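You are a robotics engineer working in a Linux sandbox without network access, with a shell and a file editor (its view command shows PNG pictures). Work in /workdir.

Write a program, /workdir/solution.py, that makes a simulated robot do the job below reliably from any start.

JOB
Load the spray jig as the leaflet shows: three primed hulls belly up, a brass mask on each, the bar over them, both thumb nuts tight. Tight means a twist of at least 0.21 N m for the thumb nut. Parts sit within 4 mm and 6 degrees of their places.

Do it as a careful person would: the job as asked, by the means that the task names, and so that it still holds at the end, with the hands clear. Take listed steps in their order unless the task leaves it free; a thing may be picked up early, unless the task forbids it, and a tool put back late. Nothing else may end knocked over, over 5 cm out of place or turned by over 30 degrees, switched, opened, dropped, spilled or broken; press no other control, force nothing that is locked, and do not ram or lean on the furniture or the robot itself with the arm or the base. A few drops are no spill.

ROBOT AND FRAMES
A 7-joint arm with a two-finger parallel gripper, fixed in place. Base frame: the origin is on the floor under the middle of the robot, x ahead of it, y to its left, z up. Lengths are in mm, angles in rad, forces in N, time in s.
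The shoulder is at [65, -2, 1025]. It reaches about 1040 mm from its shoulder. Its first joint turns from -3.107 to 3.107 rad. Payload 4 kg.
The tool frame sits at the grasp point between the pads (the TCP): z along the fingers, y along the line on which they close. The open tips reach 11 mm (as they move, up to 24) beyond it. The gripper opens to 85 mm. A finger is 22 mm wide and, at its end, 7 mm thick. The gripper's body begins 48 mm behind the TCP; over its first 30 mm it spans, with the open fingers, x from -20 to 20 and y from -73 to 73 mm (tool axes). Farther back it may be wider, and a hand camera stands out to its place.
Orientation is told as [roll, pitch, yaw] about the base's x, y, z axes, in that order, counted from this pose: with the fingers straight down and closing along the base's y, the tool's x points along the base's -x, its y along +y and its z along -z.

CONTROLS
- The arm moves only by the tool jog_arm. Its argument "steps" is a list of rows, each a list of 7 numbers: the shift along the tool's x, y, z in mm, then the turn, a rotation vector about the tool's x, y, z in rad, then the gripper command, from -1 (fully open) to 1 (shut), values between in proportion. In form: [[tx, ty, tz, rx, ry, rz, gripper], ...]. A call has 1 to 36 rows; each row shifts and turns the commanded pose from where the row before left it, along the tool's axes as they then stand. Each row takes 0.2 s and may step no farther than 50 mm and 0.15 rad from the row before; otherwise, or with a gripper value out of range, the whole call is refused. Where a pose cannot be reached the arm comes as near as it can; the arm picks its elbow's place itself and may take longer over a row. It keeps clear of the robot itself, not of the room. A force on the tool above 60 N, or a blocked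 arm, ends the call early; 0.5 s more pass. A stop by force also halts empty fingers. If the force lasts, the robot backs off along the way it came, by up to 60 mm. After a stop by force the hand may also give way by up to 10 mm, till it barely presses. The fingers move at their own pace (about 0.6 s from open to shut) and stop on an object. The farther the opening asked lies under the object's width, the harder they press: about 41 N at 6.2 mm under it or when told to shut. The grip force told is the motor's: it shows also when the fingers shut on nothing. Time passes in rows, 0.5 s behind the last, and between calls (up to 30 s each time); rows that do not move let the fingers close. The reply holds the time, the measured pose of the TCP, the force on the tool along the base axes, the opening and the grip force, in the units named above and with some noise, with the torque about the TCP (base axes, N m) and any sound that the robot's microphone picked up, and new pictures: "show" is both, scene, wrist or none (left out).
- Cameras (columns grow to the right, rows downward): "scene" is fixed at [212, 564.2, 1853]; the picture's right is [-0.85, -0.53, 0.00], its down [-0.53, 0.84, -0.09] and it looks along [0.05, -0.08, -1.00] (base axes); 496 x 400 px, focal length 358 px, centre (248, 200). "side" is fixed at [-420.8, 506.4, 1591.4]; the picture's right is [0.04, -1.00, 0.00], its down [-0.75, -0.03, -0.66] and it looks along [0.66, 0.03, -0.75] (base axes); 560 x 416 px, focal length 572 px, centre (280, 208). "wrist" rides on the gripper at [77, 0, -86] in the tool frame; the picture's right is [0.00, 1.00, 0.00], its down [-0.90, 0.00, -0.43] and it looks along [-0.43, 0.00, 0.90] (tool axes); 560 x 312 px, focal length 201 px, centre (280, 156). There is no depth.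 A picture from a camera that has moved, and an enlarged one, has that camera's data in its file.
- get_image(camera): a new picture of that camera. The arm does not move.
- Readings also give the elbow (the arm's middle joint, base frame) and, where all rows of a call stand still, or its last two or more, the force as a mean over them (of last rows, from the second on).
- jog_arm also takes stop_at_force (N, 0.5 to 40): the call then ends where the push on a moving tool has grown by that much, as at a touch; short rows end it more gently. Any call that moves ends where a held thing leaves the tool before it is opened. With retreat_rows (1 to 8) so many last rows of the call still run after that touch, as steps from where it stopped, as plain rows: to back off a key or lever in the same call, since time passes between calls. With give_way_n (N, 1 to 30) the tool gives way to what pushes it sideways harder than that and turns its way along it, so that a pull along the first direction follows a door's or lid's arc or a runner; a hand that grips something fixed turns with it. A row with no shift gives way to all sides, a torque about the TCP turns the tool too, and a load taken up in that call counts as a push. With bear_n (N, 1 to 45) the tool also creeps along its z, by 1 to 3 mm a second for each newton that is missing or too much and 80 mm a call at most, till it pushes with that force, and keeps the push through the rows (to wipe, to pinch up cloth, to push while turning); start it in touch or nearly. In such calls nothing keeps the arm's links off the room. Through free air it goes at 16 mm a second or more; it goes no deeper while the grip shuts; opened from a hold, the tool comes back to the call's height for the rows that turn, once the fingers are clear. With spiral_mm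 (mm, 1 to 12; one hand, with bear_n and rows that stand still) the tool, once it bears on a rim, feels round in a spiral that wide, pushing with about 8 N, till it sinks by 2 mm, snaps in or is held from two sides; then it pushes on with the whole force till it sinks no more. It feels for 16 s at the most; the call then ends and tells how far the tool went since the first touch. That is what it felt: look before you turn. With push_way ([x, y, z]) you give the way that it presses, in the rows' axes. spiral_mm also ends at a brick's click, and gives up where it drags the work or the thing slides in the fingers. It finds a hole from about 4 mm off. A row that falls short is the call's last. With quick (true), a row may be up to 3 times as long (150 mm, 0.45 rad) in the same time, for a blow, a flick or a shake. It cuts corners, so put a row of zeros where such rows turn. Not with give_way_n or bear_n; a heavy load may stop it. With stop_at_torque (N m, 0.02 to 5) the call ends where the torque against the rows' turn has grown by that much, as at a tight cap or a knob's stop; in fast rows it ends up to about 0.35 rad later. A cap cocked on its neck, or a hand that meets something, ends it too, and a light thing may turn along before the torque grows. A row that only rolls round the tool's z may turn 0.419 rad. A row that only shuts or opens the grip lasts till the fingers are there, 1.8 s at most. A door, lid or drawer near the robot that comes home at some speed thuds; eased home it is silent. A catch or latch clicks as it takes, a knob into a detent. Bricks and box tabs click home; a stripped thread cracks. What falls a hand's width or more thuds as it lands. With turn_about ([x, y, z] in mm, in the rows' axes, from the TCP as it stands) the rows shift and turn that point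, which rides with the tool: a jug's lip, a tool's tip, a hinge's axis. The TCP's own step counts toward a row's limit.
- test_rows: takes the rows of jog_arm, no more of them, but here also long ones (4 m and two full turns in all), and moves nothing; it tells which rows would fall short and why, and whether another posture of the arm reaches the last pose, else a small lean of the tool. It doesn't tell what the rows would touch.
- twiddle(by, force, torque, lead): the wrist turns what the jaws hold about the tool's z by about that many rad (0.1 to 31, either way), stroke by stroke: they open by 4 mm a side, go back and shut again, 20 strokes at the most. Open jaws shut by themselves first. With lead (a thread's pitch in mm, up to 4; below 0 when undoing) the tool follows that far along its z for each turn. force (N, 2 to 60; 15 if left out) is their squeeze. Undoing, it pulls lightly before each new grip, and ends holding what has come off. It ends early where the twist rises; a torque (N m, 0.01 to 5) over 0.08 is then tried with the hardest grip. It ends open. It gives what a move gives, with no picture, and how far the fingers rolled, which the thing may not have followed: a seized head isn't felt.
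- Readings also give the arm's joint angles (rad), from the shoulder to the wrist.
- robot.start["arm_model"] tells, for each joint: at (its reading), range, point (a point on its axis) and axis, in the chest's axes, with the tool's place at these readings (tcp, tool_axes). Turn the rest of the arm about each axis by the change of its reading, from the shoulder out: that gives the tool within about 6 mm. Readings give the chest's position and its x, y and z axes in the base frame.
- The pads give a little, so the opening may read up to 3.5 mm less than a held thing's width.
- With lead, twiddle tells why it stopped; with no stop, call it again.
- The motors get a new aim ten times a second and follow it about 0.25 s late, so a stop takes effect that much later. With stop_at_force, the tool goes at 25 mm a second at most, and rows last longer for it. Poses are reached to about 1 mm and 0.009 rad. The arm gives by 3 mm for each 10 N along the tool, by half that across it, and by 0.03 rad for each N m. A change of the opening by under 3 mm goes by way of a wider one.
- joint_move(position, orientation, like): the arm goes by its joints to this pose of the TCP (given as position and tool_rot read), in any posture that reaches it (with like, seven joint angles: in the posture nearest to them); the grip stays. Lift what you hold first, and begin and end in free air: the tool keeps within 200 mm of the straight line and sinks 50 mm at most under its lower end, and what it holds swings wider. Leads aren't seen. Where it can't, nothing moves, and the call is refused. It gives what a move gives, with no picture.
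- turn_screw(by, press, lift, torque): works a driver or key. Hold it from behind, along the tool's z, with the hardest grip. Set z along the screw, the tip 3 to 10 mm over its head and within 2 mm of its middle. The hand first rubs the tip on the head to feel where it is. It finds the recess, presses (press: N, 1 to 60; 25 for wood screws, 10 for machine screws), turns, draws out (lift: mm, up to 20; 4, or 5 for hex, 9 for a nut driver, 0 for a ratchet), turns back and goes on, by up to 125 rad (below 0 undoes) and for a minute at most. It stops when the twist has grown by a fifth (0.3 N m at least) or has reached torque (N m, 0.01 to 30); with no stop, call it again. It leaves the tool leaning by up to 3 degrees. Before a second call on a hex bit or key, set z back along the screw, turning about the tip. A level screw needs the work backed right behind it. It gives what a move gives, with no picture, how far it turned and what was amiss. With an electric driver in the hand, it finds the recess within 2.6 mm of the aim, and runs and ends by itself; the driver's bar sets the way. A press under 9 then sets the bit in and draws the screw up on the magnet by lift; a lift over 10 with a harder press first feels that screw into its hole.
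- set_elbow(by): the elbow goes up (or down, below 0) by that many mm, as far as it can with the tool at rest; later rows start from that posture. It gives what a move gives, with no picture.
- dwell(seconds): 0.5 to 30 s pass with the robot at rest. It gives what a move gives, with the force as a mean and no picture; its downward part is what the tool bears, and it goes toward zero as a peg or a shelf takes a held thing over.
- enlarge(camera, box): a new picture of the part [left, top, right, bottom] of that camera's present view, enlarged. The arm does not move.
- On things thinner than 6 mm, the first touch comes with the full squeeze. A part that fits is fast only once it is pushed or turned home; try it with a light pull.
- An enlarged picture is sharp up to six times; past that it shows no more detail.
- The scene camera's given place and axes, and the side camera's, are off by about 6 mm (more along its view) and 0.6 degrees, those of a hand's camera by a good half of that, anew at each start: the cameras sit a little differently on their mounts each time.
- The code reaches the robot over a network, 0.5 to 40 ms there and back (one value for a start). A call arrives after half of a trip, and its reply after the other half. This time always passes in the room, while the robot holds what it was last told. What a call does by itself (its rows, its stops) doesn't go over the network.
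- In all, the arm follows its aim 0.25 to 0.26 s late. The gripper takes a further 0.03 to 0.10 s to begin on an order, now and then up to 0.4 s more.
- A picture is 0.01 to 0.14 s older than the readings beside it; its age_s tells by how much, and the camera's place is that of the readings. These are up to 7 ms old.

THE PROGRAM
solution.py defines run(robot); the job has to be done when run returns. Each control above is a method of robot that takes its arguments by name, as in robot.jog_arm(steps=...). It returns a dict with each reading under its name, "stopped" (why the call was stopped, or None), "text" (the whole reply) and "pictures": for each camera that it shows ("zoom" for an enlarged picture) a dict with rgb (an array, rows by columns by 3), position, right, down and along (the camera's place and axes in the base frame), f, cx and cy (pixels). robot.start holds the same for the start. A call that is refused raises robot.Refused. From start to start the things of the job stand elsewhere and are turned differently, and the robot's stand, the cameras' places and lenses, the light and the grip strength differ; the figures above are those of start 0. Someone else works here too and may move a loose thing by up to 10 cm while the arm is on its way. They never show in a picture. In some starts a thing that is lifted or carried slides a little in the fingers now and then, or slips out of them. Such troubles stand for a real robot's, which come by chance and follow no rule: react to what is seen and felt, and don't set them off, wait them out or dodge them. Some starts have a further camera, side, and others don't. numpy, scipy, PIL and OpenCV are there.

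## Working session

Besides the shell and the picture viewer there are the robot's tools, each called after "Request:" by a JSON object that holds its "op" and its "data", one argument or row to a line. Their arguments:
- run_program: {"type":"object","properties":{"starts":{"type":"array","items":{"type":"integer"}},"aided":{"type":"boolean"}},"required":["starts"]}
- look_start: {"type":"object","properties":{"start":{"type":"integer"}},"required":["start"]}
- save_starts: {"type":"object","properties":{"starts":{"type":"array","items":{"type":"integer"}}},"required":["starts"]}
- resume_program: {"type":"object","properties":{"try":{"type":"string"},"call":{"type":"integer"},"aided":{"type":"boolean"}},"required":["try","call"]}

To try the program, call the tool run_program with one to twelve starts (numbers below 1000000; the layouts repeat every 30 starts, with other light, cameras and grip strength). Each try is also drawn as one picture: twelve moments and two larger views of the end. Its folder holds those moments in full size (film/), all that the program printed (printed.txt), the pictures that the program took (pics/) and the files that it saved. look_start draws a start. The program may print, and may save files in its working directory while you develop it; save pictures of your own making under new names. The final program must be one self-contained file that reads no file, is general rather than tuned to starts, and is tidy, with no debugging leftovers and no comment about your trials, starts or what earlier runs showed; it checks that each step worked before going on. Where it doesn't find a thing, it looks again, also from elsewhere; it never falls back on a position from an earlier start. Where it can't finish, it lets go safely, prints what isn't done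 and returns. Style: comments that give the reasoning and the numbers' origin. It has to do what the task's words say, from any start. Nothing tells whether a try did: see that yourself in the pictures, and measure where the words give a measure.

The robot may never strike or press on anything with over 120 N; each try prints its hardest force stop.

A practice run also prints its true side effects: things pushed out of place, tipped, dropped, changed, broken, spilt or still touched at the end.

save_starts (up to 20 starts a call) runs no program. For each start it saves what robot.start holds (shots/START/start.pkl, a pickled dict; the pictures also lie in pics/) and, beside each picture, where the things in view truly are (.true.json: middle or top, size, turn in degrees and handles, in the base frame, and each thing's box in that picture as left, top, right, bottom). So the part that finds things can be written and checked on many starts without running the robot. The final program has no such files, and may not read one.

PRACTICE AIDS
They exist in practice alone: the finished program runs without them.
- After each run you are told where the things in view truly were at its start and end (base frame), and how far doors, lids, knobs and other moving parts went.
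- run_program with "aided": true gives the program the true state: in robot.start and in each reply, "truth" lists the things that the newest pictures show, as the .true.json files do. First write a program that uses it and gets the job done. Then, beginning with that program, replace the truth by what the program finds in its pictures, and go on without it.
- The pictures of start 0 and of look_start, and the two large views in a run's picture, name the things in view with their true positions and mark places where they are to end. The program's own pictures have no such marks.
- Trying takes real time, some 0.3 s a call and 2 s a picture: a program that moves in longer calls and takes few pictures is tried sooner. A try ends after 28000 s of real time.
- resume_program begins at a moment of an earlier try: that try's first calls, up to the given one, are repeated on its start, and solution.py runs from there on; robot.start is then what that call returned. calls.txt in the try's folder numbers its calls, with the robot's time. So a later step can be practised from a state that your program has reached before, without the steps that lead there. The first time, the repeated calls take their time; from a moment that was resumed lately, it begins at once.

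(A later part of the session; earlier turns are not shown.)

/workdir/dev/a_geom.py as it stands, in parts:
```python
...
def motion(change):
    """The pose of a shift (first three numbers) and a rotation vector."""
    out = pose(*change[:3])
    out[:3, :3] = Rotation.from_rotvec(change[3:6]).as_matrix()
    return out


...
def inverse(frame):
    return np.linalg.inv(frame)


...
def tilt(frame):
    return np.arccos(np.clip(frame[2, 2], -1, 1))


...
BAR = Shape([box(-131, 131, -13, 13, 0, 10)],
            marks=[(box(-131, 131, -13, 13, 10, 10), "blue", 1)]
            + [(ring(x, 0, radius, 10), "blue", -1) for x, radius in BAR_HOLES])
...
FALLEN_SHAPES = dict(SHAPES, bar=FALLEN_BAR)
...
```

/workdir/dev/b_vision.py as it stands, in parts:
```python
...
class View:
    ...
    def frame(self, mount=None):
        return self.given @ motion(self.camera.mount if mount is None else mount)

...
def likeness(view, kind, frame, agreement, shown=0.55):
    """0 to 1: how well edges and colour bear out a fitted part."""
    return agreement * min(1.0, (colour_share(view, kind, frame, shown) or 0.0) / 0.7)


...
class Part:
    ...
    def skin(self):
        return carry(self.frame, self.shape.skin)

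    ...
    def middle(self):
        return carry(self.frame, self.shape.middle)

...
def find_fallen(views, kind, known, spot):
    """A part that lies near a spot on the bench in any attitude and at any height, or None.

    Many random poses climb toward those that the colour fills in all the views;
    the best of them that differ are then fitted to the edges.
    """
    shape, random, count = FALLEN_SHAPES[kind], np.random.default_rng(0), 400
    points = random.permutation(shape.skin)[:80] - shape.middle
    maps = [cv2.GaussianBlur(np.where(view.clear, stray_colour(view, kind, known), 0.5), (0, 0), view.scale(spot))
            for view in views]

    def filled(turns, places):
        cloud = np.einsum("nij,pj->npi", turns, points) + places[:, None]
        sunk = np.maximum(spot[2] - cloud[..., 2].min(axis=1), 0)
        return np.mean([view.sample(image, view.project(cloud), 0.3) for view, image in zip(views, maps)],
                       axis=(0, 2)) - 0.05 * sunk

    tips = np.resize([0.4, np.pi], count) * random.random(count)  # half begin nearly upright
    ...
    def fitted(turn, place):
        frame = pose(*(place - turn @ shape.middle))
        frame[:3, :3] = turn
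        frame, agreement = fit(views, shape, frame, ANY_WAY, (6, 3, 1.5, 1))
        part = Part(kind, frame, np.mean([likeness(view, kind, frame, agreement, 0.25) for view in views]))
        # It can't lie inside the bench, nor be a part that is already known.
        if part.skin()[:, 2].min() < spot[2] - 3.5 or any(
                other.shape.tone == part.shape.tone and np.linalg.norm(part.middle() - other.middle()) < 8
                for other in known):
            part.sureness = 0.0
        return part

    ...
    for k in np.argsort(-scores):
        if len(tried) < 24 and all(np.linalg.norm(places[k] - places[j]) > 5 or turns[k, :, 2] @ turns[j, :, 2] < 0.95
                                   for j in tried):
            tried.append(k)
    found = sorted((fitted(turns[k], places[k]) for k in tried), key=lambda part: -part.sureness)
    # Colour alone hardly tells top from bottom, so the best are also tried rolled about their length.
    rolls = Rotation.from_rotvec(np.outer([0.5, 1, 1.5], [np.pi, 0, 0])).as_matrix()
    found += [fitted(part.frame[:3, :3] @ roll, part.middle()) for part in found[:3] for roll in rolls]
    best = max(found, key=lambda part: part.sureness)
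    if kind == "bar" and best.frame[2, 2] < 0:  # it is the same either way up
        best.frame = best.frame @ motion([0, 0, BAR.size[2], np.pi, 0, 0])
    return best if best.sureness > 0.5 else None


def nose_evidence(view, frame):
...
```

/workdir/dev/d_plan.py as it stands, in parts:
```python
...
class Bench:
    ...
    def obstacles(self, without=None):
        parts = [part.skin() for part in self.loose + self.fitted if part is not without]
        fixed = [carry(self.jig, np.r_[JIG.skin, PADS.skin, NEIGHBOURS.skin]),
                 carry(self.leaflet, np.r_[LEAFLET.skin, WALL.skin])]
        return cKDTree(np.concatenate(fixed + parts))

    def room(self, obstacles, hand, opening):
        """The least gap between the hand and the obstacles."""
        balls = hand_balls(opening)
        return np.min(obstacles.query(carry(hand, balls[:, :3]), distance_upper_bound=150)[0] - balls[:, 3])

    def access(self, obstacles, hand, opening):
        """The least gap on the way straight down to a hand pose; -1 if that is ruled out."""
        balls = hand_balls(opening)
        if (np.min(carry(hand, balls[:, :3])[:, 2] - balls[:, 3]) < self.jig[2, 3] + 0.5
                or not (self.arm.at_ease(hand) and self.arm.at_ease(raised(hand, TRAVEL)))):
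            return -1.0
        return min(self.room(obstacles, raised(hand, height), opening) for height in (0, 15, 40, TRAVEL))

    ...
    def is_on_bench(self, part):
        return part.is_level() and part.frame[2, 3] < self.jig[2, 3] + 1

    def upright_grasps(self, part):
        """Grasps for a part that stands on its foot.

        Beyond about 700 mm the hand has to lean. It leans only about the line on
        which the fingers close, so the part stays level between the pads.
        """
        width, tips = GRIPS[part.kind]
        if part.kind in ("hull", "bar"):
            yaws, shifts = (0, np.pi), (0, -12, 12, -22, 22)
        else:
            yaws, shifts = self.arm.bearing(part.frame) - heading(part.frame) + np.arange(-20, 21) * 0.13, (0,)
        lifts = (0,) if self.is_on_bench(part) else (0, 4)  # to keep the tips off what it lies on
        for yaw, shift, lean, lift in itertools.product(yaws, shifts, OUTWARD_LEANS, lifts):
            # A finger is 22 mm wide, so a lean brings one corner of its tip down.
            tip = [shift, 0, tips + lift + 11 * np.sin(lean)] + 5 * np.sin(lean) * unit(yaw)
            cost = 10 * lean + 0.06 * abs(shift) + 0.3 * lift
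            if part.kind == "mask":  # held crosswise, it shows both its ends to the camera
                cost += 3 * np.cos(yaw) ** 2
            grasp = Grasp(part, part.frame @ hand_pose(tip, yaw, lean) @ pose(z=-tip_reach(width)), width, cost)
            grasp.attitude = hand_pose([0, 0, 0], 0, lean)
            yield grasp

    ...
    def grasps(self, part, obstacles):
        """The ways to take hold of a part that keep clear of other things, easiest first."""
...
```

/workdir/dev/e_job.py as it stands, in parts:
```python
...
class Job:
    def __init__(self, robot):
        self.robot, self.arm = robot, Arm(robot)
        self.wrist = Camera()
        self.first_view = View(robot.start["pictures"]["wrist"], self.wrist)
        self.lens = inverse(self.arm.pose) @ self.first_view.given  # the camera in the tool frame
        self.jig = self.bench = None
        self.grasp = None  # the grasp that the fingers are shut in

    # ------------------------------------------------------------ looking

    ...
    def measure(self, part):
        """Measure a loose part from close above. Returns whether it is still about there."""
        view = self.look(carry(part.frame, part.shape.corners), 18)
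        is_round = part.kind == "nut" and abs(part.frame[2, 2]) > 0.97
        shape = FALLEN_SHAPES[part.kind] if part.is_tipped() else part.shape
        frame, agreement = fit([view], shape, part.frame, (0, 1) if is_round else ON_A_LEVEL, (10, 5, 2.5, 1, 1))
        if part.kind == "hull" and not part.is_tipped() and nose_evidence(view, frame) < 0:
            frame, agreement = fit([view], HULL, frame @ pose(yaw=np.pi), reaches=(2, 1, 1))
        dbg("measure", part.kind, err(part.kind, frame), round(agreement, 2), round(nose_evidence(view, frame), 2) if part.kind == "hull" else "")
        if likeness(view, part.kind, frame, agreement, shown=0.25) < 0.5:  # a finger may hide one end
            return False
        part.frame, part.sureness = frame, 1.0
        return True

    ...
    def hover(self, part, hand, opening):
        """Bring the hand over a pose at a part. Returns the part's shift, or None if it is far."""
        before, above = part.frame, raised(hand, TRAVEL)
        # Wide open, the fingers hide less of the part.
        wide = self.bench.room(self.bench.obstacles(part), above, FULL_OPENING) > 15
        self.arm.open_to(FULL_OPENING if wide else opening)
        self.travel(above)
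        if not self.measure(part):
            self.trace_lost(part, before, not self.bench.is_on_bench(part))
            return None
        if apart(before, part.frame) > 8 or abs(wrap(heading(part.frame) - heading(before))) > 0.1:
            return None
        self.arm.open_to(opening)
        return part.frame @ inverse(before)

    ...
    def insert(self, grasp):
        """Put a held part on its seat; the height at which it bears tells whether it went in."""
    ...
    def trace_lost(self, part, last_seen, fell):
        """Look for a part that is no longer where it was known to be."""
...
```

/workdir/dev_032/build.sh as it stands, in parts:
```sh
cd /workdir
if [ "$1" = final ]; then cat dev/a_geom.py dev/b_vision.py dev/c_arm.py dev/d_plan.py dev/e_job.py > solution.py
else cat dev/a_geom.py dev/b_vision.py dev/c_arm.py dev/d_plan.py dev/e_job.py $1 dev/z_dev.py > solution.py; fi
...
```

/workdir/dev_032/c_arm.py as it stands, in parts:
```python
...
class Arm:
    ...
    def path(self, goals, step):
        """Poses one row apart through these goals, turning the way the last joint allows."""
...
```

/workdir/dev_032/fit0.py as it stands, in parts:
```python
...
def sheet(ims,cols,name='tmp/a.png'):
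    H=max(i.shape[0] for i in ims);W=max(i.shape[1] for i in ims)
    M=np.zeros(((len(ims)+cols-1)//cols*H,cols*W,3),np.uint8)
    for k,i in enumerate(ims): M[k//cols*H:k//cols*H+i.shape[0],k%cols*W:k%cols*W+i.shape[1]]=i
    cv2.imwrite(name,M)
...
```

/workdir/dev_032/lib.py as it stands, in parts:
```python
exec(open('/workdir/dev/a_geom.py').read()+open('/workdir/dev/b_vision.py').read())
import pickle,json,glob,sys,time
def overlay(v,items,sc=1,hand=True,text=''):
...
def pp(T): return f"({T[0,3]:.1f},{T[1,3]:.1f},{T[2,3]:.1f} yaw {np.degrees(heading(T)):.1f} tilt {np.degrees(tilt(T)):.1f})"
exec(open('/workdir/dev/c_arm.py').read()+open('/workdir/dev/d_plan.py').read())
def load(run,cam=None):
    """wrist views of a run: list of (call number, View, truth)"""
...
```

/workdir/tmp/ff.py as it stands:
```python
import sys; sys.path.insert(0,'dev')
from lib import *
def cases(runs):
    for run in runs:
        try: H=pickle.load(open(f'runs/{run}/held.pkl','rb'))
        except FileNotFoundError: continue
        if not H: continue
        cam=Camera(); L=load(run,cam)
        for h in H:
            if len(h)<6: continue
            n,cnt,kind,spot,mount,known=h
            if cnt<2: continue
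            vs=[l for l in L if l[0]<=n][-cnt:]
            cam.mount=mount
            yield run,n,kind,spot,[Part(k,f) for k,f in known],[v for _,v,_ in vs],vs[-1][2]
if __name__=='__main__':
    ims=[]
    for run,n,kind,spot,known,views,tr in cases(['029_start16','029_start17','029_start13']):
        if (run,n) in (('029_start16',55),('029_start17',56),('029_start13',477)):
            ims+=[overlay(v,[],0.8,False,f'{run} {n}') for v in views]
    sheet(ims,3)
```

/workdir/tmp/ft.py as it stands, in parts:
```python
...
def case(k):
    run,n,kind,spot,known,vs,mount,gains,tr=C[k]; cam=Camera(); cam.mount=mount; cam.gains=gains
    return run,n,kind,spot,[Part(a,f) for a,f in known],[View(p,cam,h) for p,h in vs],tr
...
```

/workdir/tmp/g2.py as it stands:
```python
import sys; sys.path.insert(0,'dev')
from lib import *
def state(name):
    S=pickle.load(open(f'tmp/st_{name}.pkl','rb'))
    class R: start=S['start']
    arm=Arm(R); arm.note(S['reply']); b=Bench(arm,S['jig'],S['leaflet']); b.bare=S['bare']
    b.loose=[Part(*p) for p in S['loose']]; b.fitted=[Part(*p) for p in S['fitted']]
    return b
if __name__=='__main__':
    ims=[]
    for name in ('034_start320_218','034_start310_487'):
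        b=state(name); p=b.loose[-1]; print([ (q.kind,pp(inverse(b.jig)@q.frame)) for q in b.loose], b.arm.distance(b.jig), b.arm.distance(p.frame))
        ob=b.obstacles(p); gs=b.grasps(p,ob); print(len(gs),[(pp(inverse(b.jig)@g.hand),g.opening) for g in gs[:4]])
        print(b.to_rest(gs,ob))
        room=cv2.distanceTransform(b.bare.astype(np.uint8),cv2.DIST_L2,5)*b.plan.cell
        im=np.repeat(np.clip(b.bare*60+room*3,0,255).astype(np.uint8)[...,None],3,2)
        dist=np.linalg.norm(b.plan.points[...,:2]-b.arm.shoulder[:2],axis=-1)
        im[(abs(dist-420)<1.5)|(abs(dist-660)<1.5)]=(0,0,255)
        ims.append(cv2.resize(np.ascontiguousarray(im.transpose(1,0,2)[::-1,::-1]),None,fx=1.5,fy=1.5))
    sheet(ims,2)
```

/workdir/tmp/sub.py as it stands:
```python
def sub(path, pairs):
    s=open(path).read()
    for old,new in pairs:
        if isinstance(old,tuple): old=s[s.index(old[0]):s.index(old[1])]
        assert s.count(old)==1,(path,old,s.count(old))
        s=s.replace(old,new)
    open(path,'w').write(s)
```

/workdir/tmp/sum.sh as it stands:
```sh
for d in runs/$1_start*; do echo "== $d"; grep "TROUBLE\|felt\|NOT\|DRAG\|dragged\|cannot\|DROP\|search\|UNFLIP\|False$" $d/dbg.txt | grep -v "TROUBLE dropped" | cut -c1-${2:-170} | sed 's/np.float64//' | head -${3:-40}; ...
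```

Request:
{"op": "run_program", "data": {
  "starts": [310,320,325,326,327,328,329,317],
  "aided": true
}}

```text
start 310: the program ran to its end; ended at 1135 s after 577 calls; force stops 0; side effects: none; picture: runs/035_start310/film.png
truly, at the start (base frame, mm): primed hull middle [71.0, 638.0, 749.0], turned 82.0 degrees; brass belly mask middle [501.0, 162.0, 761.0], turned -55.0 degrees; primed hull middle [146.0, 507.0, 749.0], turned -30.0 degrees; brass belly mask middle [631.0, 147.0, 761.0], turned -120.0 degrees; primed hull middle [256.0, 762.0, 749.0], turned 62.0 degrees; brass belly mask middle [524.0, 237.0, 761.0], turned 145.0 degrees; clamp bar middle [273.0, 304.0, 745.0], turned -48.0 degrees; thumb nut middle [341.0, 525.0, 749.0], turned -93.0 degrees; thumb nut middle [418.0, 216.0, 749.0], turned -135.0 degrees; spray jig leaflet middle [516.0, 541.0, 873.0], turned -45.0 degrees
truly, at the end (base frame, mm): primed hull middle [401.0, 350.0, 761.0], turned 45.0 degrees; brass belly mask middle [354.0, 396.0, 774.0], turned 45.0 degrees; primed hull middle [354.0, 396.0, 761.0], turned 45.0 degrees; brass belly mask middle [401.0, 349.0, 774.0], turned 44.0 degrees; primed hull middle [307.0, 443.0, 761.0], turned 45.0 degrees; brass belly mask middle [307.0, 443.0, 774.0], turned 45.0 degrees; clamp bar middle [354.0, 396.0, 778.0], turned -45.0 degrees; thumb nut middle [341.0, 525.0, 749.0], turned -93.0 degrees; thumb nut middle [418.0, 216.0, 749.0], turned -135.0 degrees; spray jig leaflet middle [516.0, 541.0, 873.0], turned -45.0 degrees
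The jig is loaded and both nuts are tight.
cpu 283

start 320: the program ran to its end; ended at 836 s after 419 calls; force stops 0; side effects: none; picture: runs/035_start320/film.png
truly, at the start (base frame, mm): primed hull middle [132.0, 494.0, 749.0], turned -11.0 degrees; brass belly mask middle [508.0, 71.0, 761.0], turned 140.0 degrees; primed hull middle [261.0, 512.0, 749.0], turned -50.0 degrees; brass belly mask middle [616.0, 124.0, 761.0], turned 150.0 degrees; primed hull middle [257.0, 671.0, 749.0], turned 160.0 degrees; brass belly mask middle [657.0, 203.0, 761.0], turned -54.0 degrees; clamp bar middle [316.0, 270.0, 745.0], turned -55.0 degrees; thumb nut middle [187.0, 633.0, 749.0], turned 81.0 degrees; thumb nut middle [548.0, 205.0, 749.0], turned -80.0 degrees; spray jig leaflet middle [566.0, 492.0, 873.0], turned -45.0 degrees; side slide middle [33.0, 610.0, 750.0], turned -40.0 degrees; side slide middle [129.0, 706.0, 750.0], turned -49.0 degrees
truly, at the end (base frame, mm): primed hull middle [425.0, 326.0, 761.0], turned 45.0 degrees; brass belly mask middle [424.0, 325.0, 774.0], turned -135.0 degrees; primed hull middle [471.0, 278.0, 761.0], turned 45.0 degrees; brass belly mask middle [471.0, 278.0, 774.0], turned 45.0 degrees; primed hull middle [378.0, 372.0, 761.0], turned 45.0 degrees; brass belly mask middle [378.0, 372.0, 774.0], turned 45.0 degrees; clamp bar middle [424.0, 325.0, 778.0], turned 135.0 degrees; thumb nut middle [187.0, 633.0, 749.0], turned 81.0 degrees; thumb nut middle [548.0, 205.0, 749.0], turned -80.0 degrees; spray jig leaflet middle [566.0, 492.0, 873.0], turned -45.0 degrees
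The jig is loaded and both nuts are tight.
cpu 181

start 325: the program ran to its end; ended at 1141 s after 587 calls; force stops 0; side effects: none; picture: runs/035_start325/film.png
truly, at the start (base frame, mm): primed hull middle [75.0, 604.0, 749.0], turned 93.0 degrees; brass belly mask middle [474.0, 232.0, 761.0], turned 107.0 degrees; primed hull middle [120.0, 682.0, 749.0], turned -46.0 degrees; brass belly mask middle [501.0, 310.0, 761.0], turned -50.0 degrees; primed hull middle [200.0, 795.0, 749.0], turned -124.0 degrees; brass belly mask middle [652.0, 368.0, 761.0], turned 81.0 degrees; clamp bar middle [281.0, 349.0, 745.0], turned 133.0 degrees; thumb nut middle [189.0, 697.0, 749.0], turned -132.0 degrees; thumb nut middle [422.0, 183.0, 749.0], turned -20.0 degrees
truly, at the end (base frame, mm): primed hull middle [365.0, 456.0, 761.0], turned 45.0 degrees; brass belly mask middle [271.0, 549.0, 774.0], turned -135.0 degrees; primed hull middle [318.0, 503.0, 761.0], turned 45.0 degrees; brass belly mask middle [318.0, 502.0, 774.0], turned 45.0 degrees; primed hull middle [271.0, 549.0, 761.0], turned 45.0 degrees; brass belly mask middle [365.0, 456.0, 774.0], turned -135.0 degrees; clamp bar middle [250.0, 426.0, 762.0], turned -156.0 degrees; thumb nut middle [189.0, 697.0, 749.0], turned -132.0 degrees; thumb nut middle [422.0, 183.0, 749.0], turned -20.0 degrees; spray jig leaflet middle [471.0, 644.0, 873.0], turned -43.0 degrees
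Not done: the bar is out of the hand's reach. Still to fit: {'bar': 1}.
cpu 274

start 326: the program ran to its end; ended at 1346 s after 653 calls; force stops 0; side effects: none; picture: runs/035_start326/film.png
truly, at the start (base frame, mm): primed hull middle [175.0, 514.0, 749.0], turned -61.0 degrees; brass belly mask middle [512.0, 169.0, 761.0], turned -150.0 degrees; primed hull middle [150.0, 697.0, 749.0], turned 144.0 degrees; brass belly mask middle [573.0, 268.0, 761.0], turned 160.0 degrees; primed hull middle [331.0, 768.0, 749.0], turned -145.0 degrees; brass belly mask middle [721.0, 267.0, 761.0], turned -69.0 degrees; clamp bar middle [329.0, 330.0, 745.0], turned -36.0 degrees; thumb nut middle [229.0, 582.0, 749.0], turned 74.0 degrees; thumb nut middle [540.0, 100.0, 749.0], turned -54.0 degrees
truly, at the end (base frame, mm): primed hull middle [390.0, 433.0, 761.0], turned 45.0 degrees; brass belly mask middle [390.0, 434.0, 774.0], turned 45.0 degrees; primed hull middle [436.0, 385.0, 761.0], turned 45.0 degrees; brass belly mask middle [343.0, 479.0, 774.0], turned -135.0 degrees; primed hull middle [342.0, 479.0, 761.0], turned 45.0 degrees; brass belly mask middle [436.0, 384.0, 774.0], turned -135.0 degrees; clamp bar middle [424.0, 403.0, 801.0], turned 137.0 degrees; thumb nut middle [229.0, 582.0, 749.0], turned 74.0 degrees; thumb nut middle [540.0, 100.0, 749.0], turned -54.0 degrees; spray jig leaflet middle [545.0, 569.0, 873.0], turned -43.0 degrees
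Not done: the bar could not be brought to its seat (the bar does not go onto its seat). Still to fit: {'bar': 1}.
cpu 228

start 327: the program ran to its end; ended at 1094 s after 570 calls; force stops 0; side effects: none; picture: runs/035_start327/film.png
truly, at the start (base frame, mm): primed hull middle [111.0, 523.0, 749.0], turned 142.0 degrees; brass belly mask middle [489.0, 332.0, 761.0], turned -135.0 degrees; primed hull middle [170.0, 650.0, 749.0], turned 47.0 degrees; brass belly mask middle [523.0, 222.0, 761.0], turned -93.0 degrees; primed hull middle [237.0, 804.0, 749.0], turned -6.0 degrees; brass belly mask middle [609.0, 263.0, 761.0], turned -35.0 degrees; clamp bar middle [274.0, 389.0, 745.0], turned -49.0 degrees; thumb nut middle [241.0, 628.0, 749.0], turned 137.0 degrees; thumb nut middle [422.0, 245.0, 749.0], turned 133.0 degrees; spray jig leaflet middle [492.0, 587.0, 873.0], turned -49.0 degrees
truly, at the end (base frame, mm): primed hull middle [354.0, 467.0, 761.0], turned 45.0 degrees; brass belly mask middle [307.0, 514.0, 774.0], turned 45.0 degrees; primed hull middle [401.0, 421.0, 761.0], turned 45.0 degrees; brass belly mask middle [354.0, 467.0, 774.0], turned 45.0 degrees; primed hull middle [308.0, 515.0, 761.0], turned 45.0 degrees; brass belly mask middle [400.0, 421.0, 774.0], turned 45.0 degrees; clamp bar middle [354.0, 467.0, 778.0], turned 135.0 degrees; thumb nut middle [241.0, 628.0, 749.0], turned 137.0 degrees; thumb nut middle [422.0, 245.0, 749.0], turned 133.0 degrees; spray jig leaflet middle [492.0, 587.0, 873.0], turned -49.0 degrees
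The jig is loaded and both nuts are tight.
cpu 247

start 328: the program ran to its end; ended at 774 s after 422 calls; force stops 0; side effects: none; picture: runs/035_start328/film.png
truly, at the start (base frame, mm): primed hull middle [110.0, 514.0, 749.0], turned -87.0 degrees; brass belly mask middle [656.0, 328.0, 761.0], turned 118.0 degrees; primed hull middle [140.0, 788.0, 749.0], turned 49.0 degrees; brass belly mask middle [449.0, 170.0, 761.0], turned -9.0 degrees; primed hull middle [168.0, 662.0, 749.0], turned 143.0 degrees; brass belly mask middle [570.0, 284.0, 761.0], turned 0.0 degrees; clamp bar middle [291.0, 312.0, 745.0], turned -42.0 degrees; thumb nut middle [237.0, 595.0, 749.0], turned 63.0 degrees; thumb nut middle [498.0, 337.0, 749.0], turned 49.0 degrees
truly, at the end (base frame, mm): primed hull middle [319.0, 432.0, 761.0], turned 45.0 degrees; brass belly mask middle [365.0, 385.0, 774.0], turned -135.0 degrees; primed hull middle [271.0, 478.0, 761.0], turned 45.0 degrees; brass belly mask middle [272.0, 478.0, 774.0], turned 46.0 degrees; primed hull middle [365.0, 385.0, 761.0], turned 45.0 degrees; brass belly mask middle [318.0, 431.0, 774.0], turned 45.0 degrees; clamp bar middle [318.0, 431.0, 778.0], turned -45.0 degrees; thumb nut middle [237.0, 595.0, 749.0], turned 63.0 degrees; thumb nut middle [498.0, 337.0, 749.0], turned 49.0 degrees; spray jig leaflet middle [469.0, 582.0, 873.0], turned -45.0 degrees
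The jig is loaded and both nuts are tight.
cpu 164

start 329: the program ran to its end; ended at 891 s after 480 calls; force stops 0; side effects: none; picture: runs/035_start329/film.png
truly, at the start (base frame, mm): primed hull middle [279.0, 573.0, 749.0], turned -56.0 degrees; brass belly mask middle [619.0, 214.0, 761.0], turned -44.0 degrees; primed hull middle [344.0, 644.0, 749.0], turned 143.0 degrees; brass belly mask middle [680.0, 246.0, 761.0], turned -39.0 degrees; primed hull middle [259.0, 744.0, 749.0], turned -101.0 degrees; brass belly mask middle [748.0, 328.0, 761.0], turned -5.0 degrees; clamp bar middle [454.0, 344.0, 745.0], turned -41.0 degrees; thumb nut middle [464.0, 607.0, 749.0], turned -57.0 degrees; thumb nut middle [561.0, 184.0, 749.0], turned -77.0 degrees
truly, at the end (base frame, mm): primed hull middle [495.0, 466.0, 761.0], turned 45.0 degrees; brass belly mask middle [449.0, 513.0, 774.0], turned 45.0 degrees; primed hull middle [542.0, 420.0, 761.0], turned 45.0 degrees; brass belly mask middle [495.0, 467.0, 774.0], turned 45.0 degrees; primed hull middle [448.0, 513.0, 761.0], turned 45.0 degrees; brass belly mask middle [542.0, 420.0, 774.0], turned 45.0 degrees; clamp bar middle [495.0, 467.0, 778.0], turned 135.0 degrees; thumb nut middle [464.0, 607.0, 749.0], turned -57.0 degrees; thumb nut middle [561.0, 184.0, 749.0], turned -77.0 degrees; spray jig leaflet middle [646.0, 618.0, 873.0], turned -45.0 degrees
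The jig is loaded and both nuts are tight.
cpu 204

start 317: the program ran to its end; ended at 191 s after 97 calls; force stops 0; side effects: none; picture: runs/035_start317/film.png
truly, at the start (base frame, mm): primed hull middle [229.0, 455.0, 749.0], turned 117.0 degrees; brass belly mask middle [549.0, 166.0, 761.0], turned 52.0 degrees; primed hull middle [151.0, 624.0, 749.0], turned 88.0 degrees; brass belly mask middle [497.0, 286.0, 761.0], turned 22.0 degrees; primed hull middle [289.0, 705.0, 749.0], turned 103.0 degrees; brass belly mask middle [695.0, 273.0, 761.0], turned 87.0 degrees; clamp bar middle [351.0, 292.0, 745.0], turned -48.0 degrees; thumb nut middle [283.0, 536.0, 749.0], turned -90.0 degrees; thumb nut middle [598.0, 112.0, 749.0], turned -154.0 degrees; spray jig leaflet middle [561.0, 540.0, 873.0], turned -50.0 degrees
truly, at the end (base frame, mm): primed hull middle [471.0, 350.0, 761.0], turned 45.0 degrees; brass belly mask middle [549.0, 166.0, 761.0], turned 52.0 degrees; primed hull middle [394.0, 418.0, 764.0], turned 48.0 degrees; brass belly mask middle [497.0, 286.0, 761.0], turned 22.0 degrees; primed hull middle [289.0, 705.0, 749.0], turned 103.0 degrees; brass belly mask middle [695.0, 273.0, 761.0], turned 87.0 degrees; clamp bar middle [351.0, 292.0, 745.0], turned -48.0 degrees; thumb nut middle [283.0, 536.0, 749.0], turned -90.0 degrees; thumb nut middle [598.0, 112.0, 749.0], turned -154.0 degrees; spray jig leaflet middle [561.0, 540.0, 873.0], turned -50.0 degrees
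Not done: the hull is out of the hand's reach. Still to fit: {'hull': 2, 'mask': 3, 'bar': 1}.
cpu 53
```

```bash
cd /workdir; f(){ sed -E 's/np.float64//' | cut -c1-170; }; echo 317; tail -9 runs/035_start317/dbg.txt | f; echo 325; tail -10 runs/035_start325/dbg.txt | f; echo 326; awk '/DROP bar/{f=1} f' runs/035_start326/dbg.txt | grep -vE "measure|stock|held" | f | tail -60 | head -42
```

```text
317
[49] plan hull D632 lean 0.0/0.0 left 0.0 w40.7 cost 0.0 True
[53] measure hull 2/-0 0.96 1.17
[58] held (-0.2 -1.0 0.0 | -0 0 -2) 0.87 (-0.0 -1.1 0.8 | 0 3 -0) 0.95 true (-1.7 0.2 -0.1 yaw 0 tilt 0) w 40.6
[61] TROUBLE stopped in row 18: the held thing left the tool; the command 0.0 (-0.4,-1.1,100.4 yaw 0.2 tilt 179.8)
[79] search hull 3 [-29.  23.   0.] ('(-5.3,38.6,14.9 yaw 2.5 tilt 11.4)', (0.82), '(-1.2 0.8 0.1 yaw 1 tilt 7)')
[83] stock h2/-0 h2/-1 b1/-180 n1/0 n3/0 m2/0 m2/-0 m1/-180
[87] stock h2/-1 n1/0 m2/0 m2/-0 m1/-180 h2/-0 b0/-180 n1/0
[91] stock h2/-1 h2/-0 b0/-180 n1/0 n1/0 m2/0 m2/-0 m1/-180
[95] stock h2/-1 b0/-180 n1/0 m2/-0 m1/-180 h1/0 m1/0 n1/0
325
[561] stock n1/0 n2/0 b3/1
[561] plan bar D469 lean 0.0/0.0 left 0.0 w26.0 cost 0.1 True
[565] measure bar 5/-1 0.46 
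[569] stock n1/0 n2/0 b3/1
[569] plan bar D469 lean 0.0/0.0 left 0.0 w26.0 cost 0.1 True
[573] measure bar 5/-1 0.46 
[577] stock n1/0 n2/0 b3/1
[577] plan bar D469 lean 0.0/0.0 left 0.0 w26.0 cost 0.1 True
[581] measure bar 6/-1 0.45 
[585] stock n1/0 n2/0 b3/1
326
[246] plan bar D436 lean 0.0/0.0 left 0.0 w26.0 cost 0.4 True
[261] DROP bar (-60.8,-7.7,75.0 yaw 90.5 tilt 0.1)
[261] TROUBLE dropped 0.0 (-60.0,-7.2,100.9 yaw 90.6 tilt 179.8)
[279] search bar 3 [-23. -22.   0.] ('(-112.5,-5.4,-0.2 yaw 91.6 tilt 1.2)', (1.0), '(0.6 -0.4 0.2 yaw 0 tilt 180)')
[279] plan bar D430 lean 0.0/0.0 left 0.0 w26.0 cost 0.4 True
[294] DROP bar (-36.2,9.3,72.3 yaw 90.5 tilt 0.2)
[294] TROUBLE dropped 0.0 (-35.5,9.2,97.6 yaw 90.8 tilt 179.9)
[312] search bar 3 [-1. -0.  0.] ('(-36.7,9.1,29.0 yaw -89.8 tilt 7.6)', (0.87), '(-0.2 0.3 -0.0 yaw -0 tilt 172)')
[312] plan bar D507 lean 0.1/0.0 left 0.0 w26.0 cost 2.7 False
[325]   down (-1.5 -0.3 0.3 | -3 0 -0) stopped in row 12: the force o
[327] plan bar D538 lean 0.0/0.0 left 0.0 w26.0 cost 0.0 True
[342] DROP bar (-70.6,-15.4,74.0 yaw -47.4 tilt 0.1)
[342] TROUBLE dropped 0.0 (-71.3,-15.1,99.3 yaw 132.7 tilt 180.0)
[360] search bar 3 [0. 1. 0.] ('(-75.7,-13.3,30.1 yaw -51.9 tilt 65.8)', (0.87), '(0.2 -1.4 1.4 yaw -0 tilt 119)')
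[360] plan bar D465 lean 0.4/0.6 left 1.0 w10.0 cost 6.4 False
[373]   down (-2.0 6.9 -4.5 | -0 6 -2) None
[392] search bar 3 [0. 0. 0.] ('(-17.0,-209.7,12.2 yaw -20.3 tilt 89.8)', (0.85), '(0.1 0.8 -1.0 yaw 0 tilt 90)')
[392] plan bar D538 lean 0.0/0.6 left 1.0 w10.0 cost 6.4 False
[405]   down (-0.5 -0.4 0.3 | -0 0 0) stopped in row 12: the force o
[424] search bar 3 [0. 0. 0.] ('(-17.2,-231.6,-0.6 yaw -17.4 tilt 2.6)', (0.94), '(0.3 0.1 0.6 yaw 0 tilt 0)')
[424] plan bar D544 lean 0.0/0.0 left 0.0 w26.0 cost 0.0 True
[439] DROP bar (-2.7,8.9,74.9 yaw 137.6 tilt 0.3)
[439] TROUBLE dropped 0.0 (-2.8,8.5,100.3 yaw 137.5 tilt 179.5)
[457] search bar 3 [-17. -29.   0.] ('(-45.3,-6.5,29.0 yaw -33.7 tilt 11.6)', (0.62), '(-48.3 -0.1 0.4 yaw -0 tilt 13)')
[457] plan bar D496 lean 0.2/0.0 left 0.0 w26.0 cost 2.3 False
[470]   down (0.2 0.7 1.2 | 4 -0 -4) stopped in row 10: the force o
[472] plan bar D519 lean 0.0/0.0 left 0.0 w26.0 cost 0.0 True
[491]   down (-0.1 -0.1 22.7 | -2 0 2) stopped in row 4: the force on
[492]   felt (2.2 -1.7 22.9 | 1 4 -42) None
[502]   down (0.2 -1.9 23.1 | 3 2 2) stopped in row 4: the force on
[503]   felt (0.9 -1.2 22.9 | -7 2 -22) None
[503] TROUBLE the bar does not go onto its seat 26.2 (1.5,0.4,82.4 yaw 88.9 tilt 179.3)
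[508]   down (0.9 -0.0 0.2 | 5 1 -2) stopped in row 11: the force o
[510] plan bar D523 lean 0.0/0.0 left 0.0 w26.0 cost 0.0 True
[529]   down (-0.6 -0.8 22.8 | -3 -0 -5) stopped in row 4: the force on
[530]   felt (-0.8 -3.8 22.7 | -7 3 -34) None
[540]   down (0.1 0.0 22.8 | 2 1 3) stopped in row 4: the force on
[541]   felt (-1.5 -3.0 22.5 | -2 2 3) None
[541] TROUBLE the bar does not go onto its seat 26.1 (3.6,-1.6,82.0 yaw 90.3 tilt 179.7)
[546]   down (0.2 0.5 -0.0 | 5 3 -5) stopped in row 11: the force o
[548] plan bar D524 lean 0.0/0.0 left 0.0 w26.0 cost 0.0 True
[567]   down (0.6 -1.1 22.8 | -0 0 -5) stopped in row 4: the force on
```

```bash
cd /workdir; cat > tmp/g5.py <<'E'
import sys; sys.path.insert(0,'tmp')
from ff import *
ims=[]
for run in ('035_start317','035_start325'):
    *_,(run,n,kind,spot,known,views,tr)=cases([run])
    p=find_fallen(views,kind,known,spot)
    ims+=[overlay(v,[(FALLEN_SHAPES[kind],p.frame)],1,False,f'{run} {n}') for v in views]
L=load('035_start326')
ims+=[overlay(v,[],1,False,str(n)) for n,v,_ in L[-5::2]]
sheet(ims,3)
E
python3 tmp/g5.py
```

```text
Traceback (most recent call last):
  File "/workdir/tmp/g5.py", line 7, in <module>
    ims+=[overlay(v,[(FALLEN_SHAPES[kind],p.frame)],1,False,f'{run} {n}') for v in views]
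                                          ^^^^^^^
AttributeError: 'NoneType' object has no attribute 'frame'
```

View /workdir/tmp/a.png

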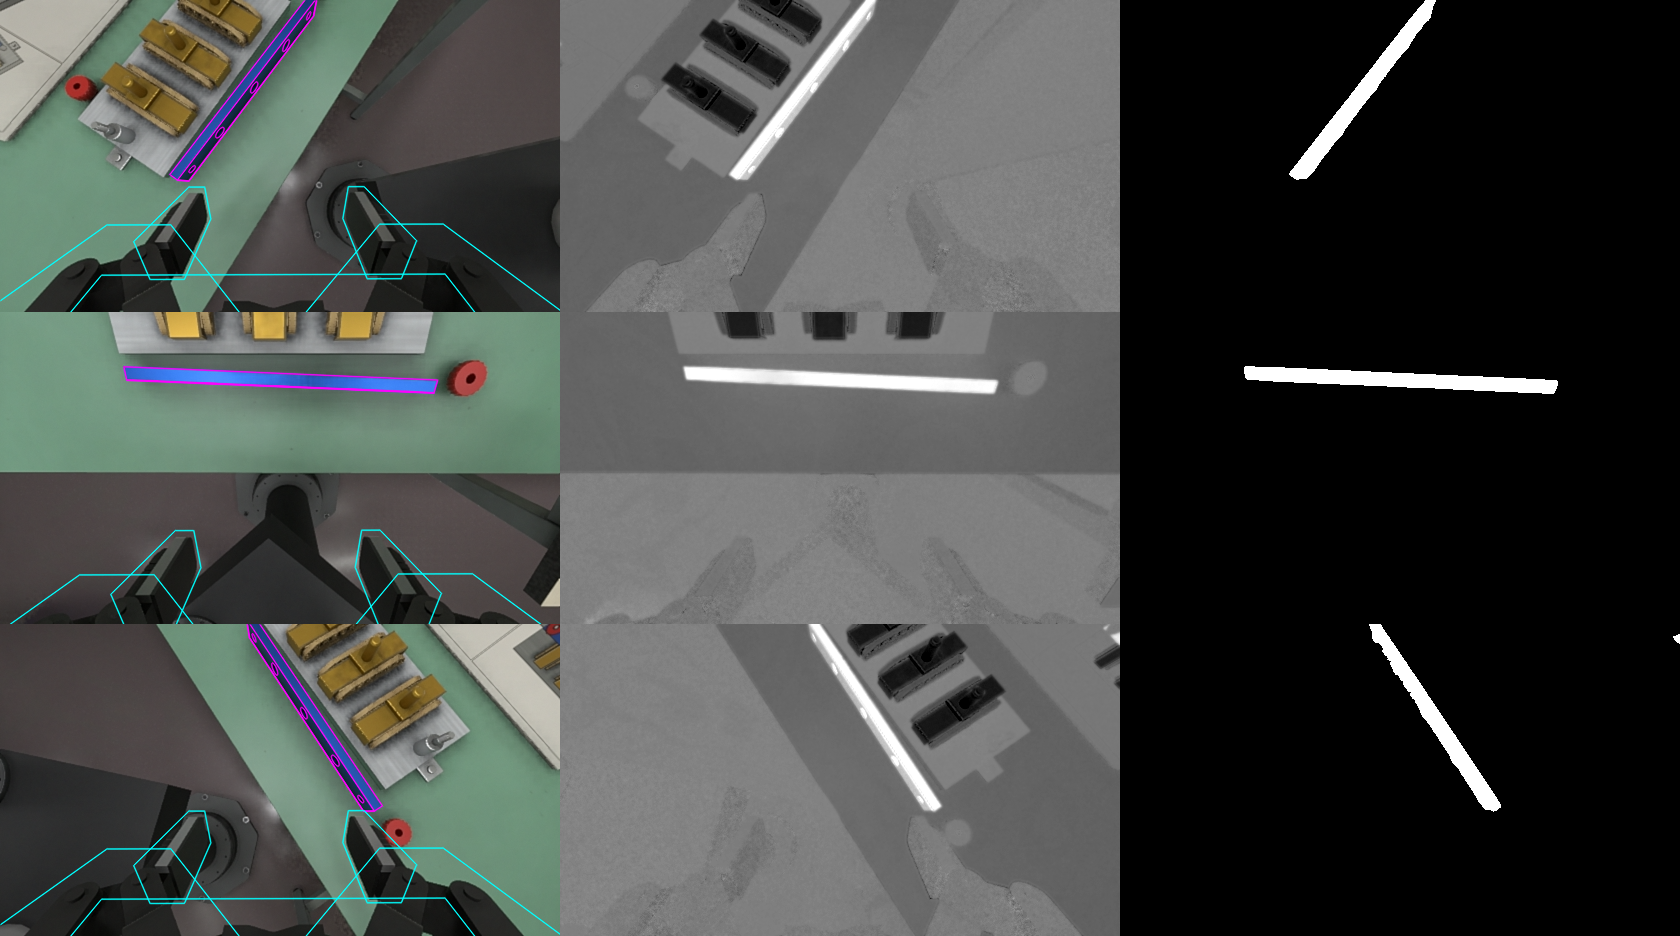

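```bash
cd /workdir; sed -i 's/overlay(v,\[(FALLEN_SHAPES\[kind\],p.frame)\]/overlay(v,[(FALLEN_SHAPES[kind],p.frame)] if p else []/' tmp/g5.py; python3 tmp/g5.py; awk '/DROP bar/{f=1} f' runs/035_start325/dbg.txt | grep -E "search|DROP|DRAG" | sed -E 's/np.float64//' | cut -c1-150 | tail -5;  grep -E "measure bar|held" runs/035_start326/dbg.txt | tail -22 | head -9 | cut -c1-170
```

```text
[409] search bar 3 [-0.  1.  0.] ('(-34.5,-8.2,29.5 yaw -88.4 tilt 7.7)', (0.86), '(0.2 0.1 0.6 yaw 0 tilt 8)')
[439] DROP bar (-68.9,-12.3,76.0 yaw -33.5 tilt 0.2)
[457] search bar 3 [-1. -1.  0.] ('(-80.6,-15.9,24.1 yaw -21.0 tilt 18.3)', (0.57), '(-23.3 1.5 -2.4 yaw -0 tilt 15)')
[477] search bar 3 [1. 0. 0.] None
[489] search bar 3 [0. 0. 0.] None
[433] held (0.0 -0.2 0.0 | -0 0 3) 1.0 (-0.1 -0.2 -0.3 | 0 9 2) 1.0 true (0.7 -0.2 -0.0 yaw 1 tilt 0) w 25.8
[461] measure bar 47/0 0.61 
[476] measure bar 52/0 0.66 
[481] held (0.4 0.0 0.0 | -0 -0 0) 0.54 (9.4 -0.2 -1.8 | -0 -27 5) 0.61 true (-52.0 -0.1 -0.0 yaw -0 tilt 0) w 26.2
[486] held (0.1 0.6 0.0 | 0 0 -4) 0.52 (0.8 -0.2 -5.7 | -0 -73 10) 0.6 true (-52.3 -0.1 -0.1 yaw -0 tilt 0) w 26.2
[497] held (0.1 -0.0 -0.0 | 0 0 1) 0.55 (1.2 -0.8 -5.4 | 0 -72 14) 0.58 true (-52.3 -1.0 -0.4 yaw -0 tilt 0) w 26.2
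[514] measure bar 52/1 0.64 
[519] held (0.6 -0.5 0.0 | 0 0 -2) 0.53 (9.9 -0.7 -1.6 | -0 -26 1) 0.61 true (-51.8 -0.4 -0.0 yaw -0 tilt 0) w 26.1
[524] held (-0.3 1.1 -0.0 | 0 -0 -3) 0.54 (0.5 0.3 -5.4 | 0 -73 10) 0.59 true (-52.4 1.1 0.2 yaw -0 tilt 0) w 26.1
```

View /workdir/tmp/a.png

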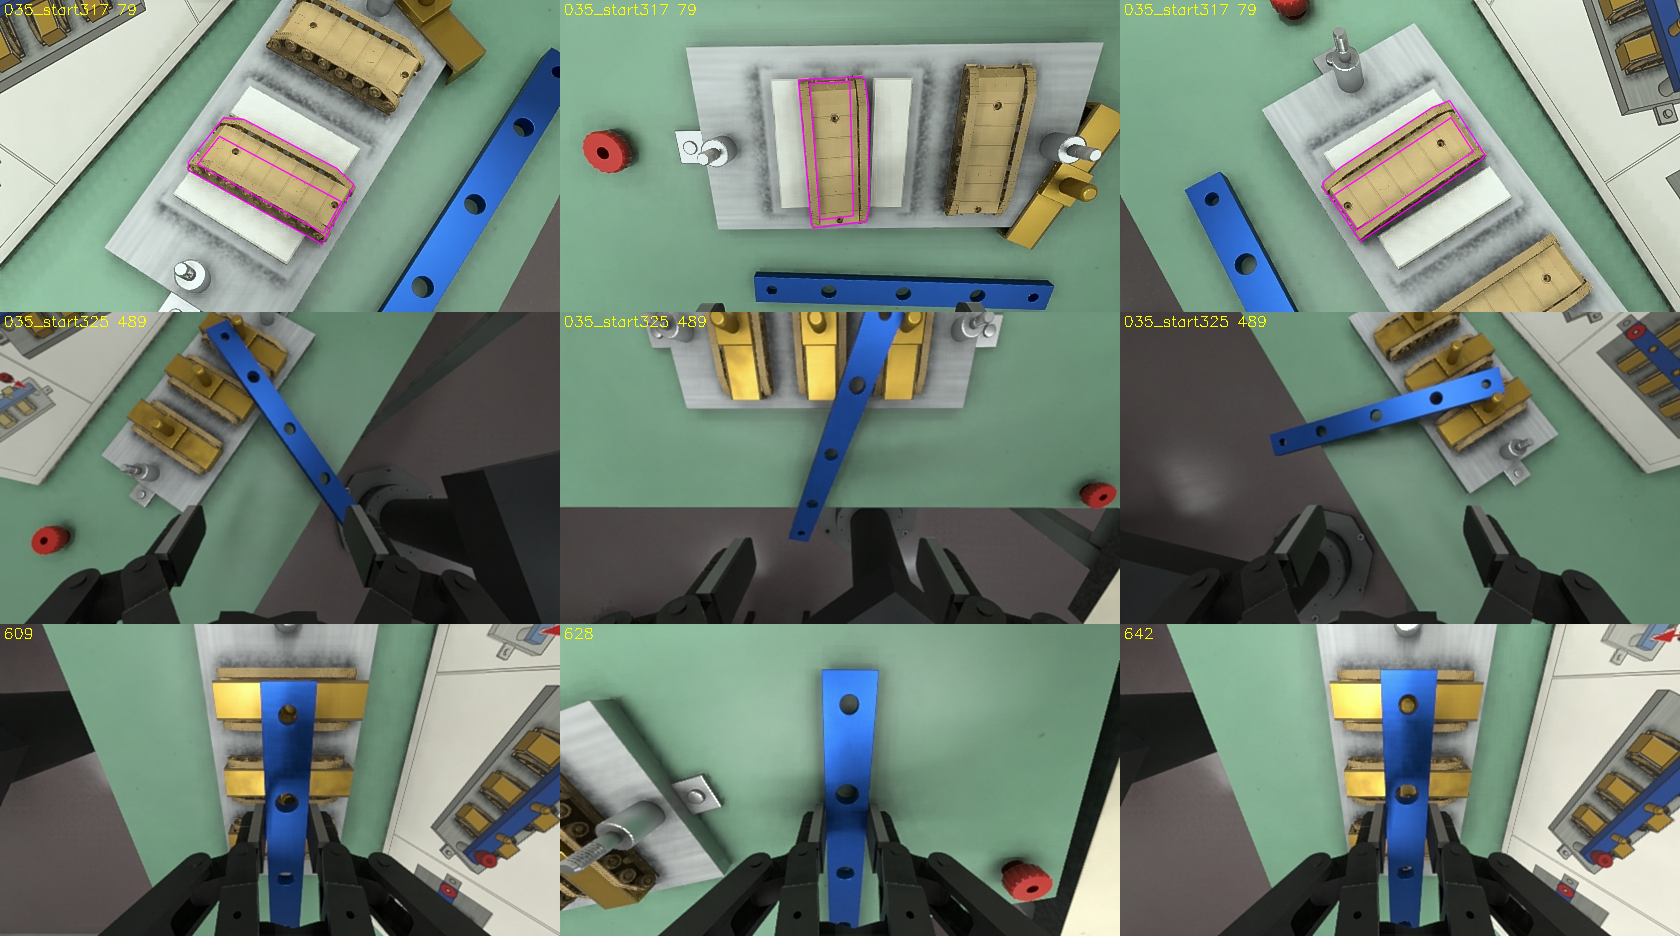

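```bash
cd /workdir; python3 tmp/replay.py 035_start317 95; cat > tmp/g6.py <<'E'
import sys; sys.path.insert(0,'tmp')
from g2 import *
b=state('035_start317_95'); print([(q.kind,pp(inverse(b.jig)@q.frame)) for q in b.loose if q.kind=='hull'])
p=[q for q in b.loose if not b.is_on_bench(q)][0]; ob=b.obstacles(p); own=cKDTree(p.skin())
print(len(b.grasps(p,ob)))
for g in b.upright_grasps(p):
    if g.attitude[2,2]<-.999: print(pp(inverse(b.jig)@g.hand),[round(b.access(ob,g.hand,g.width+pl),1) for pl in (16,7)],round(b.room(own,g.hand,g.width+7),1))
E
python3 tmp/g6.py | head -12
cat runs/03[2-5]_*/dbg.txt | grep "measure" | python3 -c "
import sys,collections,numpy as np
D=collections.defaultdict(list)
for l in sys.stdin:
    w=l.split(); 
    if '/' in w[3]: D[w[2],int(w[3].split('/')[0])<=4].append(float(w[4]))
for k in sorted(D): print(k,len(D[k]),np.percentile(D[k],[0,2,5,10,50,90,100]).round(2))"
```

```text
Not done: the hull is out of the hand's reach. Still to fit: {'hull': 2, 'mask': 3, 'bar': 1}.
[('hull', '(-5.3,38.6,14.9 yaw 2.5 tilt 11.4)'), ('hull', '(122.6,314.6,0.0 yaw 58.3 tilt 0.0)')]
0
(-5.1,33.6,40.1 yaw 2.5 tilt 168.6) [np.float64(-3.5), np.float64(-3.1)] 3.6
(-5.1,32.8,44.0 yaw 2.5 tilt 168.6) [np.float64(0.4), np.float64(-0.4)] 3.6
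(-17.1,33.1,40.1 yaw 2.5 tilt 168.6) [np.float64(-3.3), np.float64(-2.9)] 3.6
(-17.1,32.3,44.0 yaw 2.5 tilt 168.6) [np.float64(0.4), np.float64(-0.2)] 3.6
(6.9,34.1,40.1 yaw 2.5 tilt 168.6) [np.float64(-3.1), np.float64(-2.8)] 3.6
(6.9,33.3,44.0 yaw 2.5 tilt 168.6) [np.float64(0.4), np.float64(-0.4)] 3.6
(-27.1,32.6,40.1 yaw 2.5 tilt 168.6) [np.float64(-2.9), np.float64(-3.1)] 3.6
(-27.1,31.9,44.0 yaw 2.5 tilt 168.6) [np.float64(0.5), np.float64(-0.3)] 3.6
(16.8,34.6,40.1 yaw 2.5 tilt 168.6) [np.float64(-3.0), np.float64(-3.2)] 3.6
(16.9,33.8,44.0 yaw 2.5 tilt 168.6) [np.float64(0.5), np.float64(-0.3)] 3.6
('bar', False) 26 [0.35 0.4  0.45 0.45 0.62 1.   1.  ]
('bar', True) 125 [0.89 0.91 0.91 0.93 0.99 1.   1.  ]
('hull', False) 1 [0.95 0.95 0.95 0.95 0.95 0.95 0.95]
('hull', True) 114 [0.7  0.74 0.76 0.77 0.95 1.   1.  ]
('mask', False) 2 [0.75 0.75 0.76 0.77 0.84 0.92 0.94]
('mask', True) 60 [0.8  0.82 0.86 0.89 0.99 1.   1.  ]
```

```bash
cd /workdir; python3 - <<'E'
import sys; sys.path.insert(0,'tmp')
from sub import sub
sub('dev/d_plan.py',[
("""        lifts = (0,) if self.is_on_bench(part) else (0, 4)  # to keep the tips off what it lies on
""","""        # To keep off what it lies on, the tips may stay higher, as long as they overlap it by 4 mm.
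        lifts = [lift for lift in ((0,) if self.is_on_bench(part) else (0, 4, 7, 10))
                 if tips + lift + 4 <= part.shape.size[2]]
"""),
])
sub('dev/b_vision.py',[
("""    points = random.permutation(shape.skin)[:80] - shape.middle
""","""    points = random.permutation(shape.skin)[:80] - shape.middle
    core = np.abs(points[:, 0]) < 70  # only the bar's ends can hang down past the bench's edge
"""),
("""        sunk = np.maximum(spot[2] - cloud[..., 2].min(axis=1), 0)
""","""        sunk = np.maximum(spot[2] - cloud[:, core, 2].min(axis=1), 0)
"""),
("""        if part.skin()[:, 2].min() < spot[2] - 3.5 or any(
""","""        if part.skin()[np.abs(shape.skin[:, 0]) < 70, 2].min() < spot[2] - 3.5 or any(
"""),
("""    best = max(found, key=lambda part: part.sureness)
    if kind == "bar" and best.frame[2, 2] < 0:  # it is the same either way up
        best.frame = best.frame @ motion([0, 0, BAR.size[2], np.pi, 0, 0])
""","""    best = max(found, key=lambda part: part.sureness)
    if kind == "bar":  # nor does it tell where a bar ends that reaches out of the pictures
        turn = best.frame[:3, :3] * ([1, 1, 1] if best.frame[2, 2] > 0 else [1, -1, -1])  # its two faces are alike
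        best = max((fitted(turn, best.middle() + slide * turn[:, 0]) for slide in range(-70, 71, 10)),
                   key=lambda part: part.sureness)
"""),
])
sub('dev/e_job.py',[
("""        if likeness(view, part.kind, frame, agreement, shown=0.25) < 0.5:  # a finger may hide one end
""","""        least = 0.75 if part.kind == "bar" else 0.5  # a bar's long sides match wherever its ends are
        if likeness(view, part.kind, frame, agreement, shown=0.25) < least:  # a finger may hide one end
"""),
("""        if not self.measure(part):
            self.trace_lost(part, before, not self.bench.is_on_bench(part))
            return None
""","""        self.misses = 0 if self.measure(part) else self.misses + 1
        if self.misses:  # once, it was probably moved; twice, it may not be lying flat
            self.trace_lost(part, before, self.misses > 1 or not self.bench.is_on_bench(part))
            return None
"""),
("""        self.grasp = None  # the grasp that the fingers are shut in
""","""        self.grasp = None  # the grasp that the fingers are shut in
        self.misses = 0  # close looks in a row that did not find their part
"""),
])
E
sed -i 's/^print(len(b.grasps(p,ob)))/print(len(b.grasps(p,ob))); g=b.choose([p],b.jig@STEPS[1][1]); print(g and pp(inverse(b.jig)@g.place)); exit()/' tmp/g6.py; python3 tmp/g6.py
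rm tmp/cases.pkl; python3 -c "
import sys; sys.path.insert(0,'tmp')
import ft; print(len(ft.C))"
cat > tmp/fb.py <<'E'
import sys; sys.path.insert(0,'tmp')
from ft import *
for k in [k for k,c in enumerate(C) if c[2]=='bar' and (c[0]>'035' or k in (19,105,147,177,178,186,187,202,209,212))][int(sys.argv[1])::2]:
    run,n,kind,spot,known,views,tr=case(k); t0=time.time()
    ts=[t for t in tr if t['name'].endswith(kind)]
    if not ts: continue
    p=find_fallen(views,kind,known,spot)
    if p is None: print(k,run,n,kind,'NONE',flush=True); continue
    t=ts[0]; tt=min(t['tilt'],180-t['tilt'])
    e=np.linalg.norm(np.array(t['centre'])-p.middle()); tl=np.degrees(tilt(p.frame))
    if e>2 or abs(tl-tt)>2.6 or tt>10: print(k,run[:3]+run[9:],n,f"s{p.sureness:.2f} e{e:.1f} t{tl:.0f}/{tt} {time.time()-t0:.0f}s",flush=True)
    else: print('ok',end=' ')
E
python3 tmp/fb.py 0 > tmp/p0.txt 2>&1 & python3 tmp/fb.py 1 > tmp/p1.txt 2>&1; wait; cat tmp/p0.txt tmp/p1.txt
```

```text
[('hull', '(-5.3,38.6,14.9 yaw 2.5 tilt 11.4)'), ('hull', '(122.6,314.6,0.0 yaw 58.3 tilt 0.0)')]
43
(-99.9,180.1,0.0 yaw 24.9 tilt 0.0)
280
Still running in the background as job /tmp/bash_jobs.1000/d5b1f2264b4a (pid 9205).
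```

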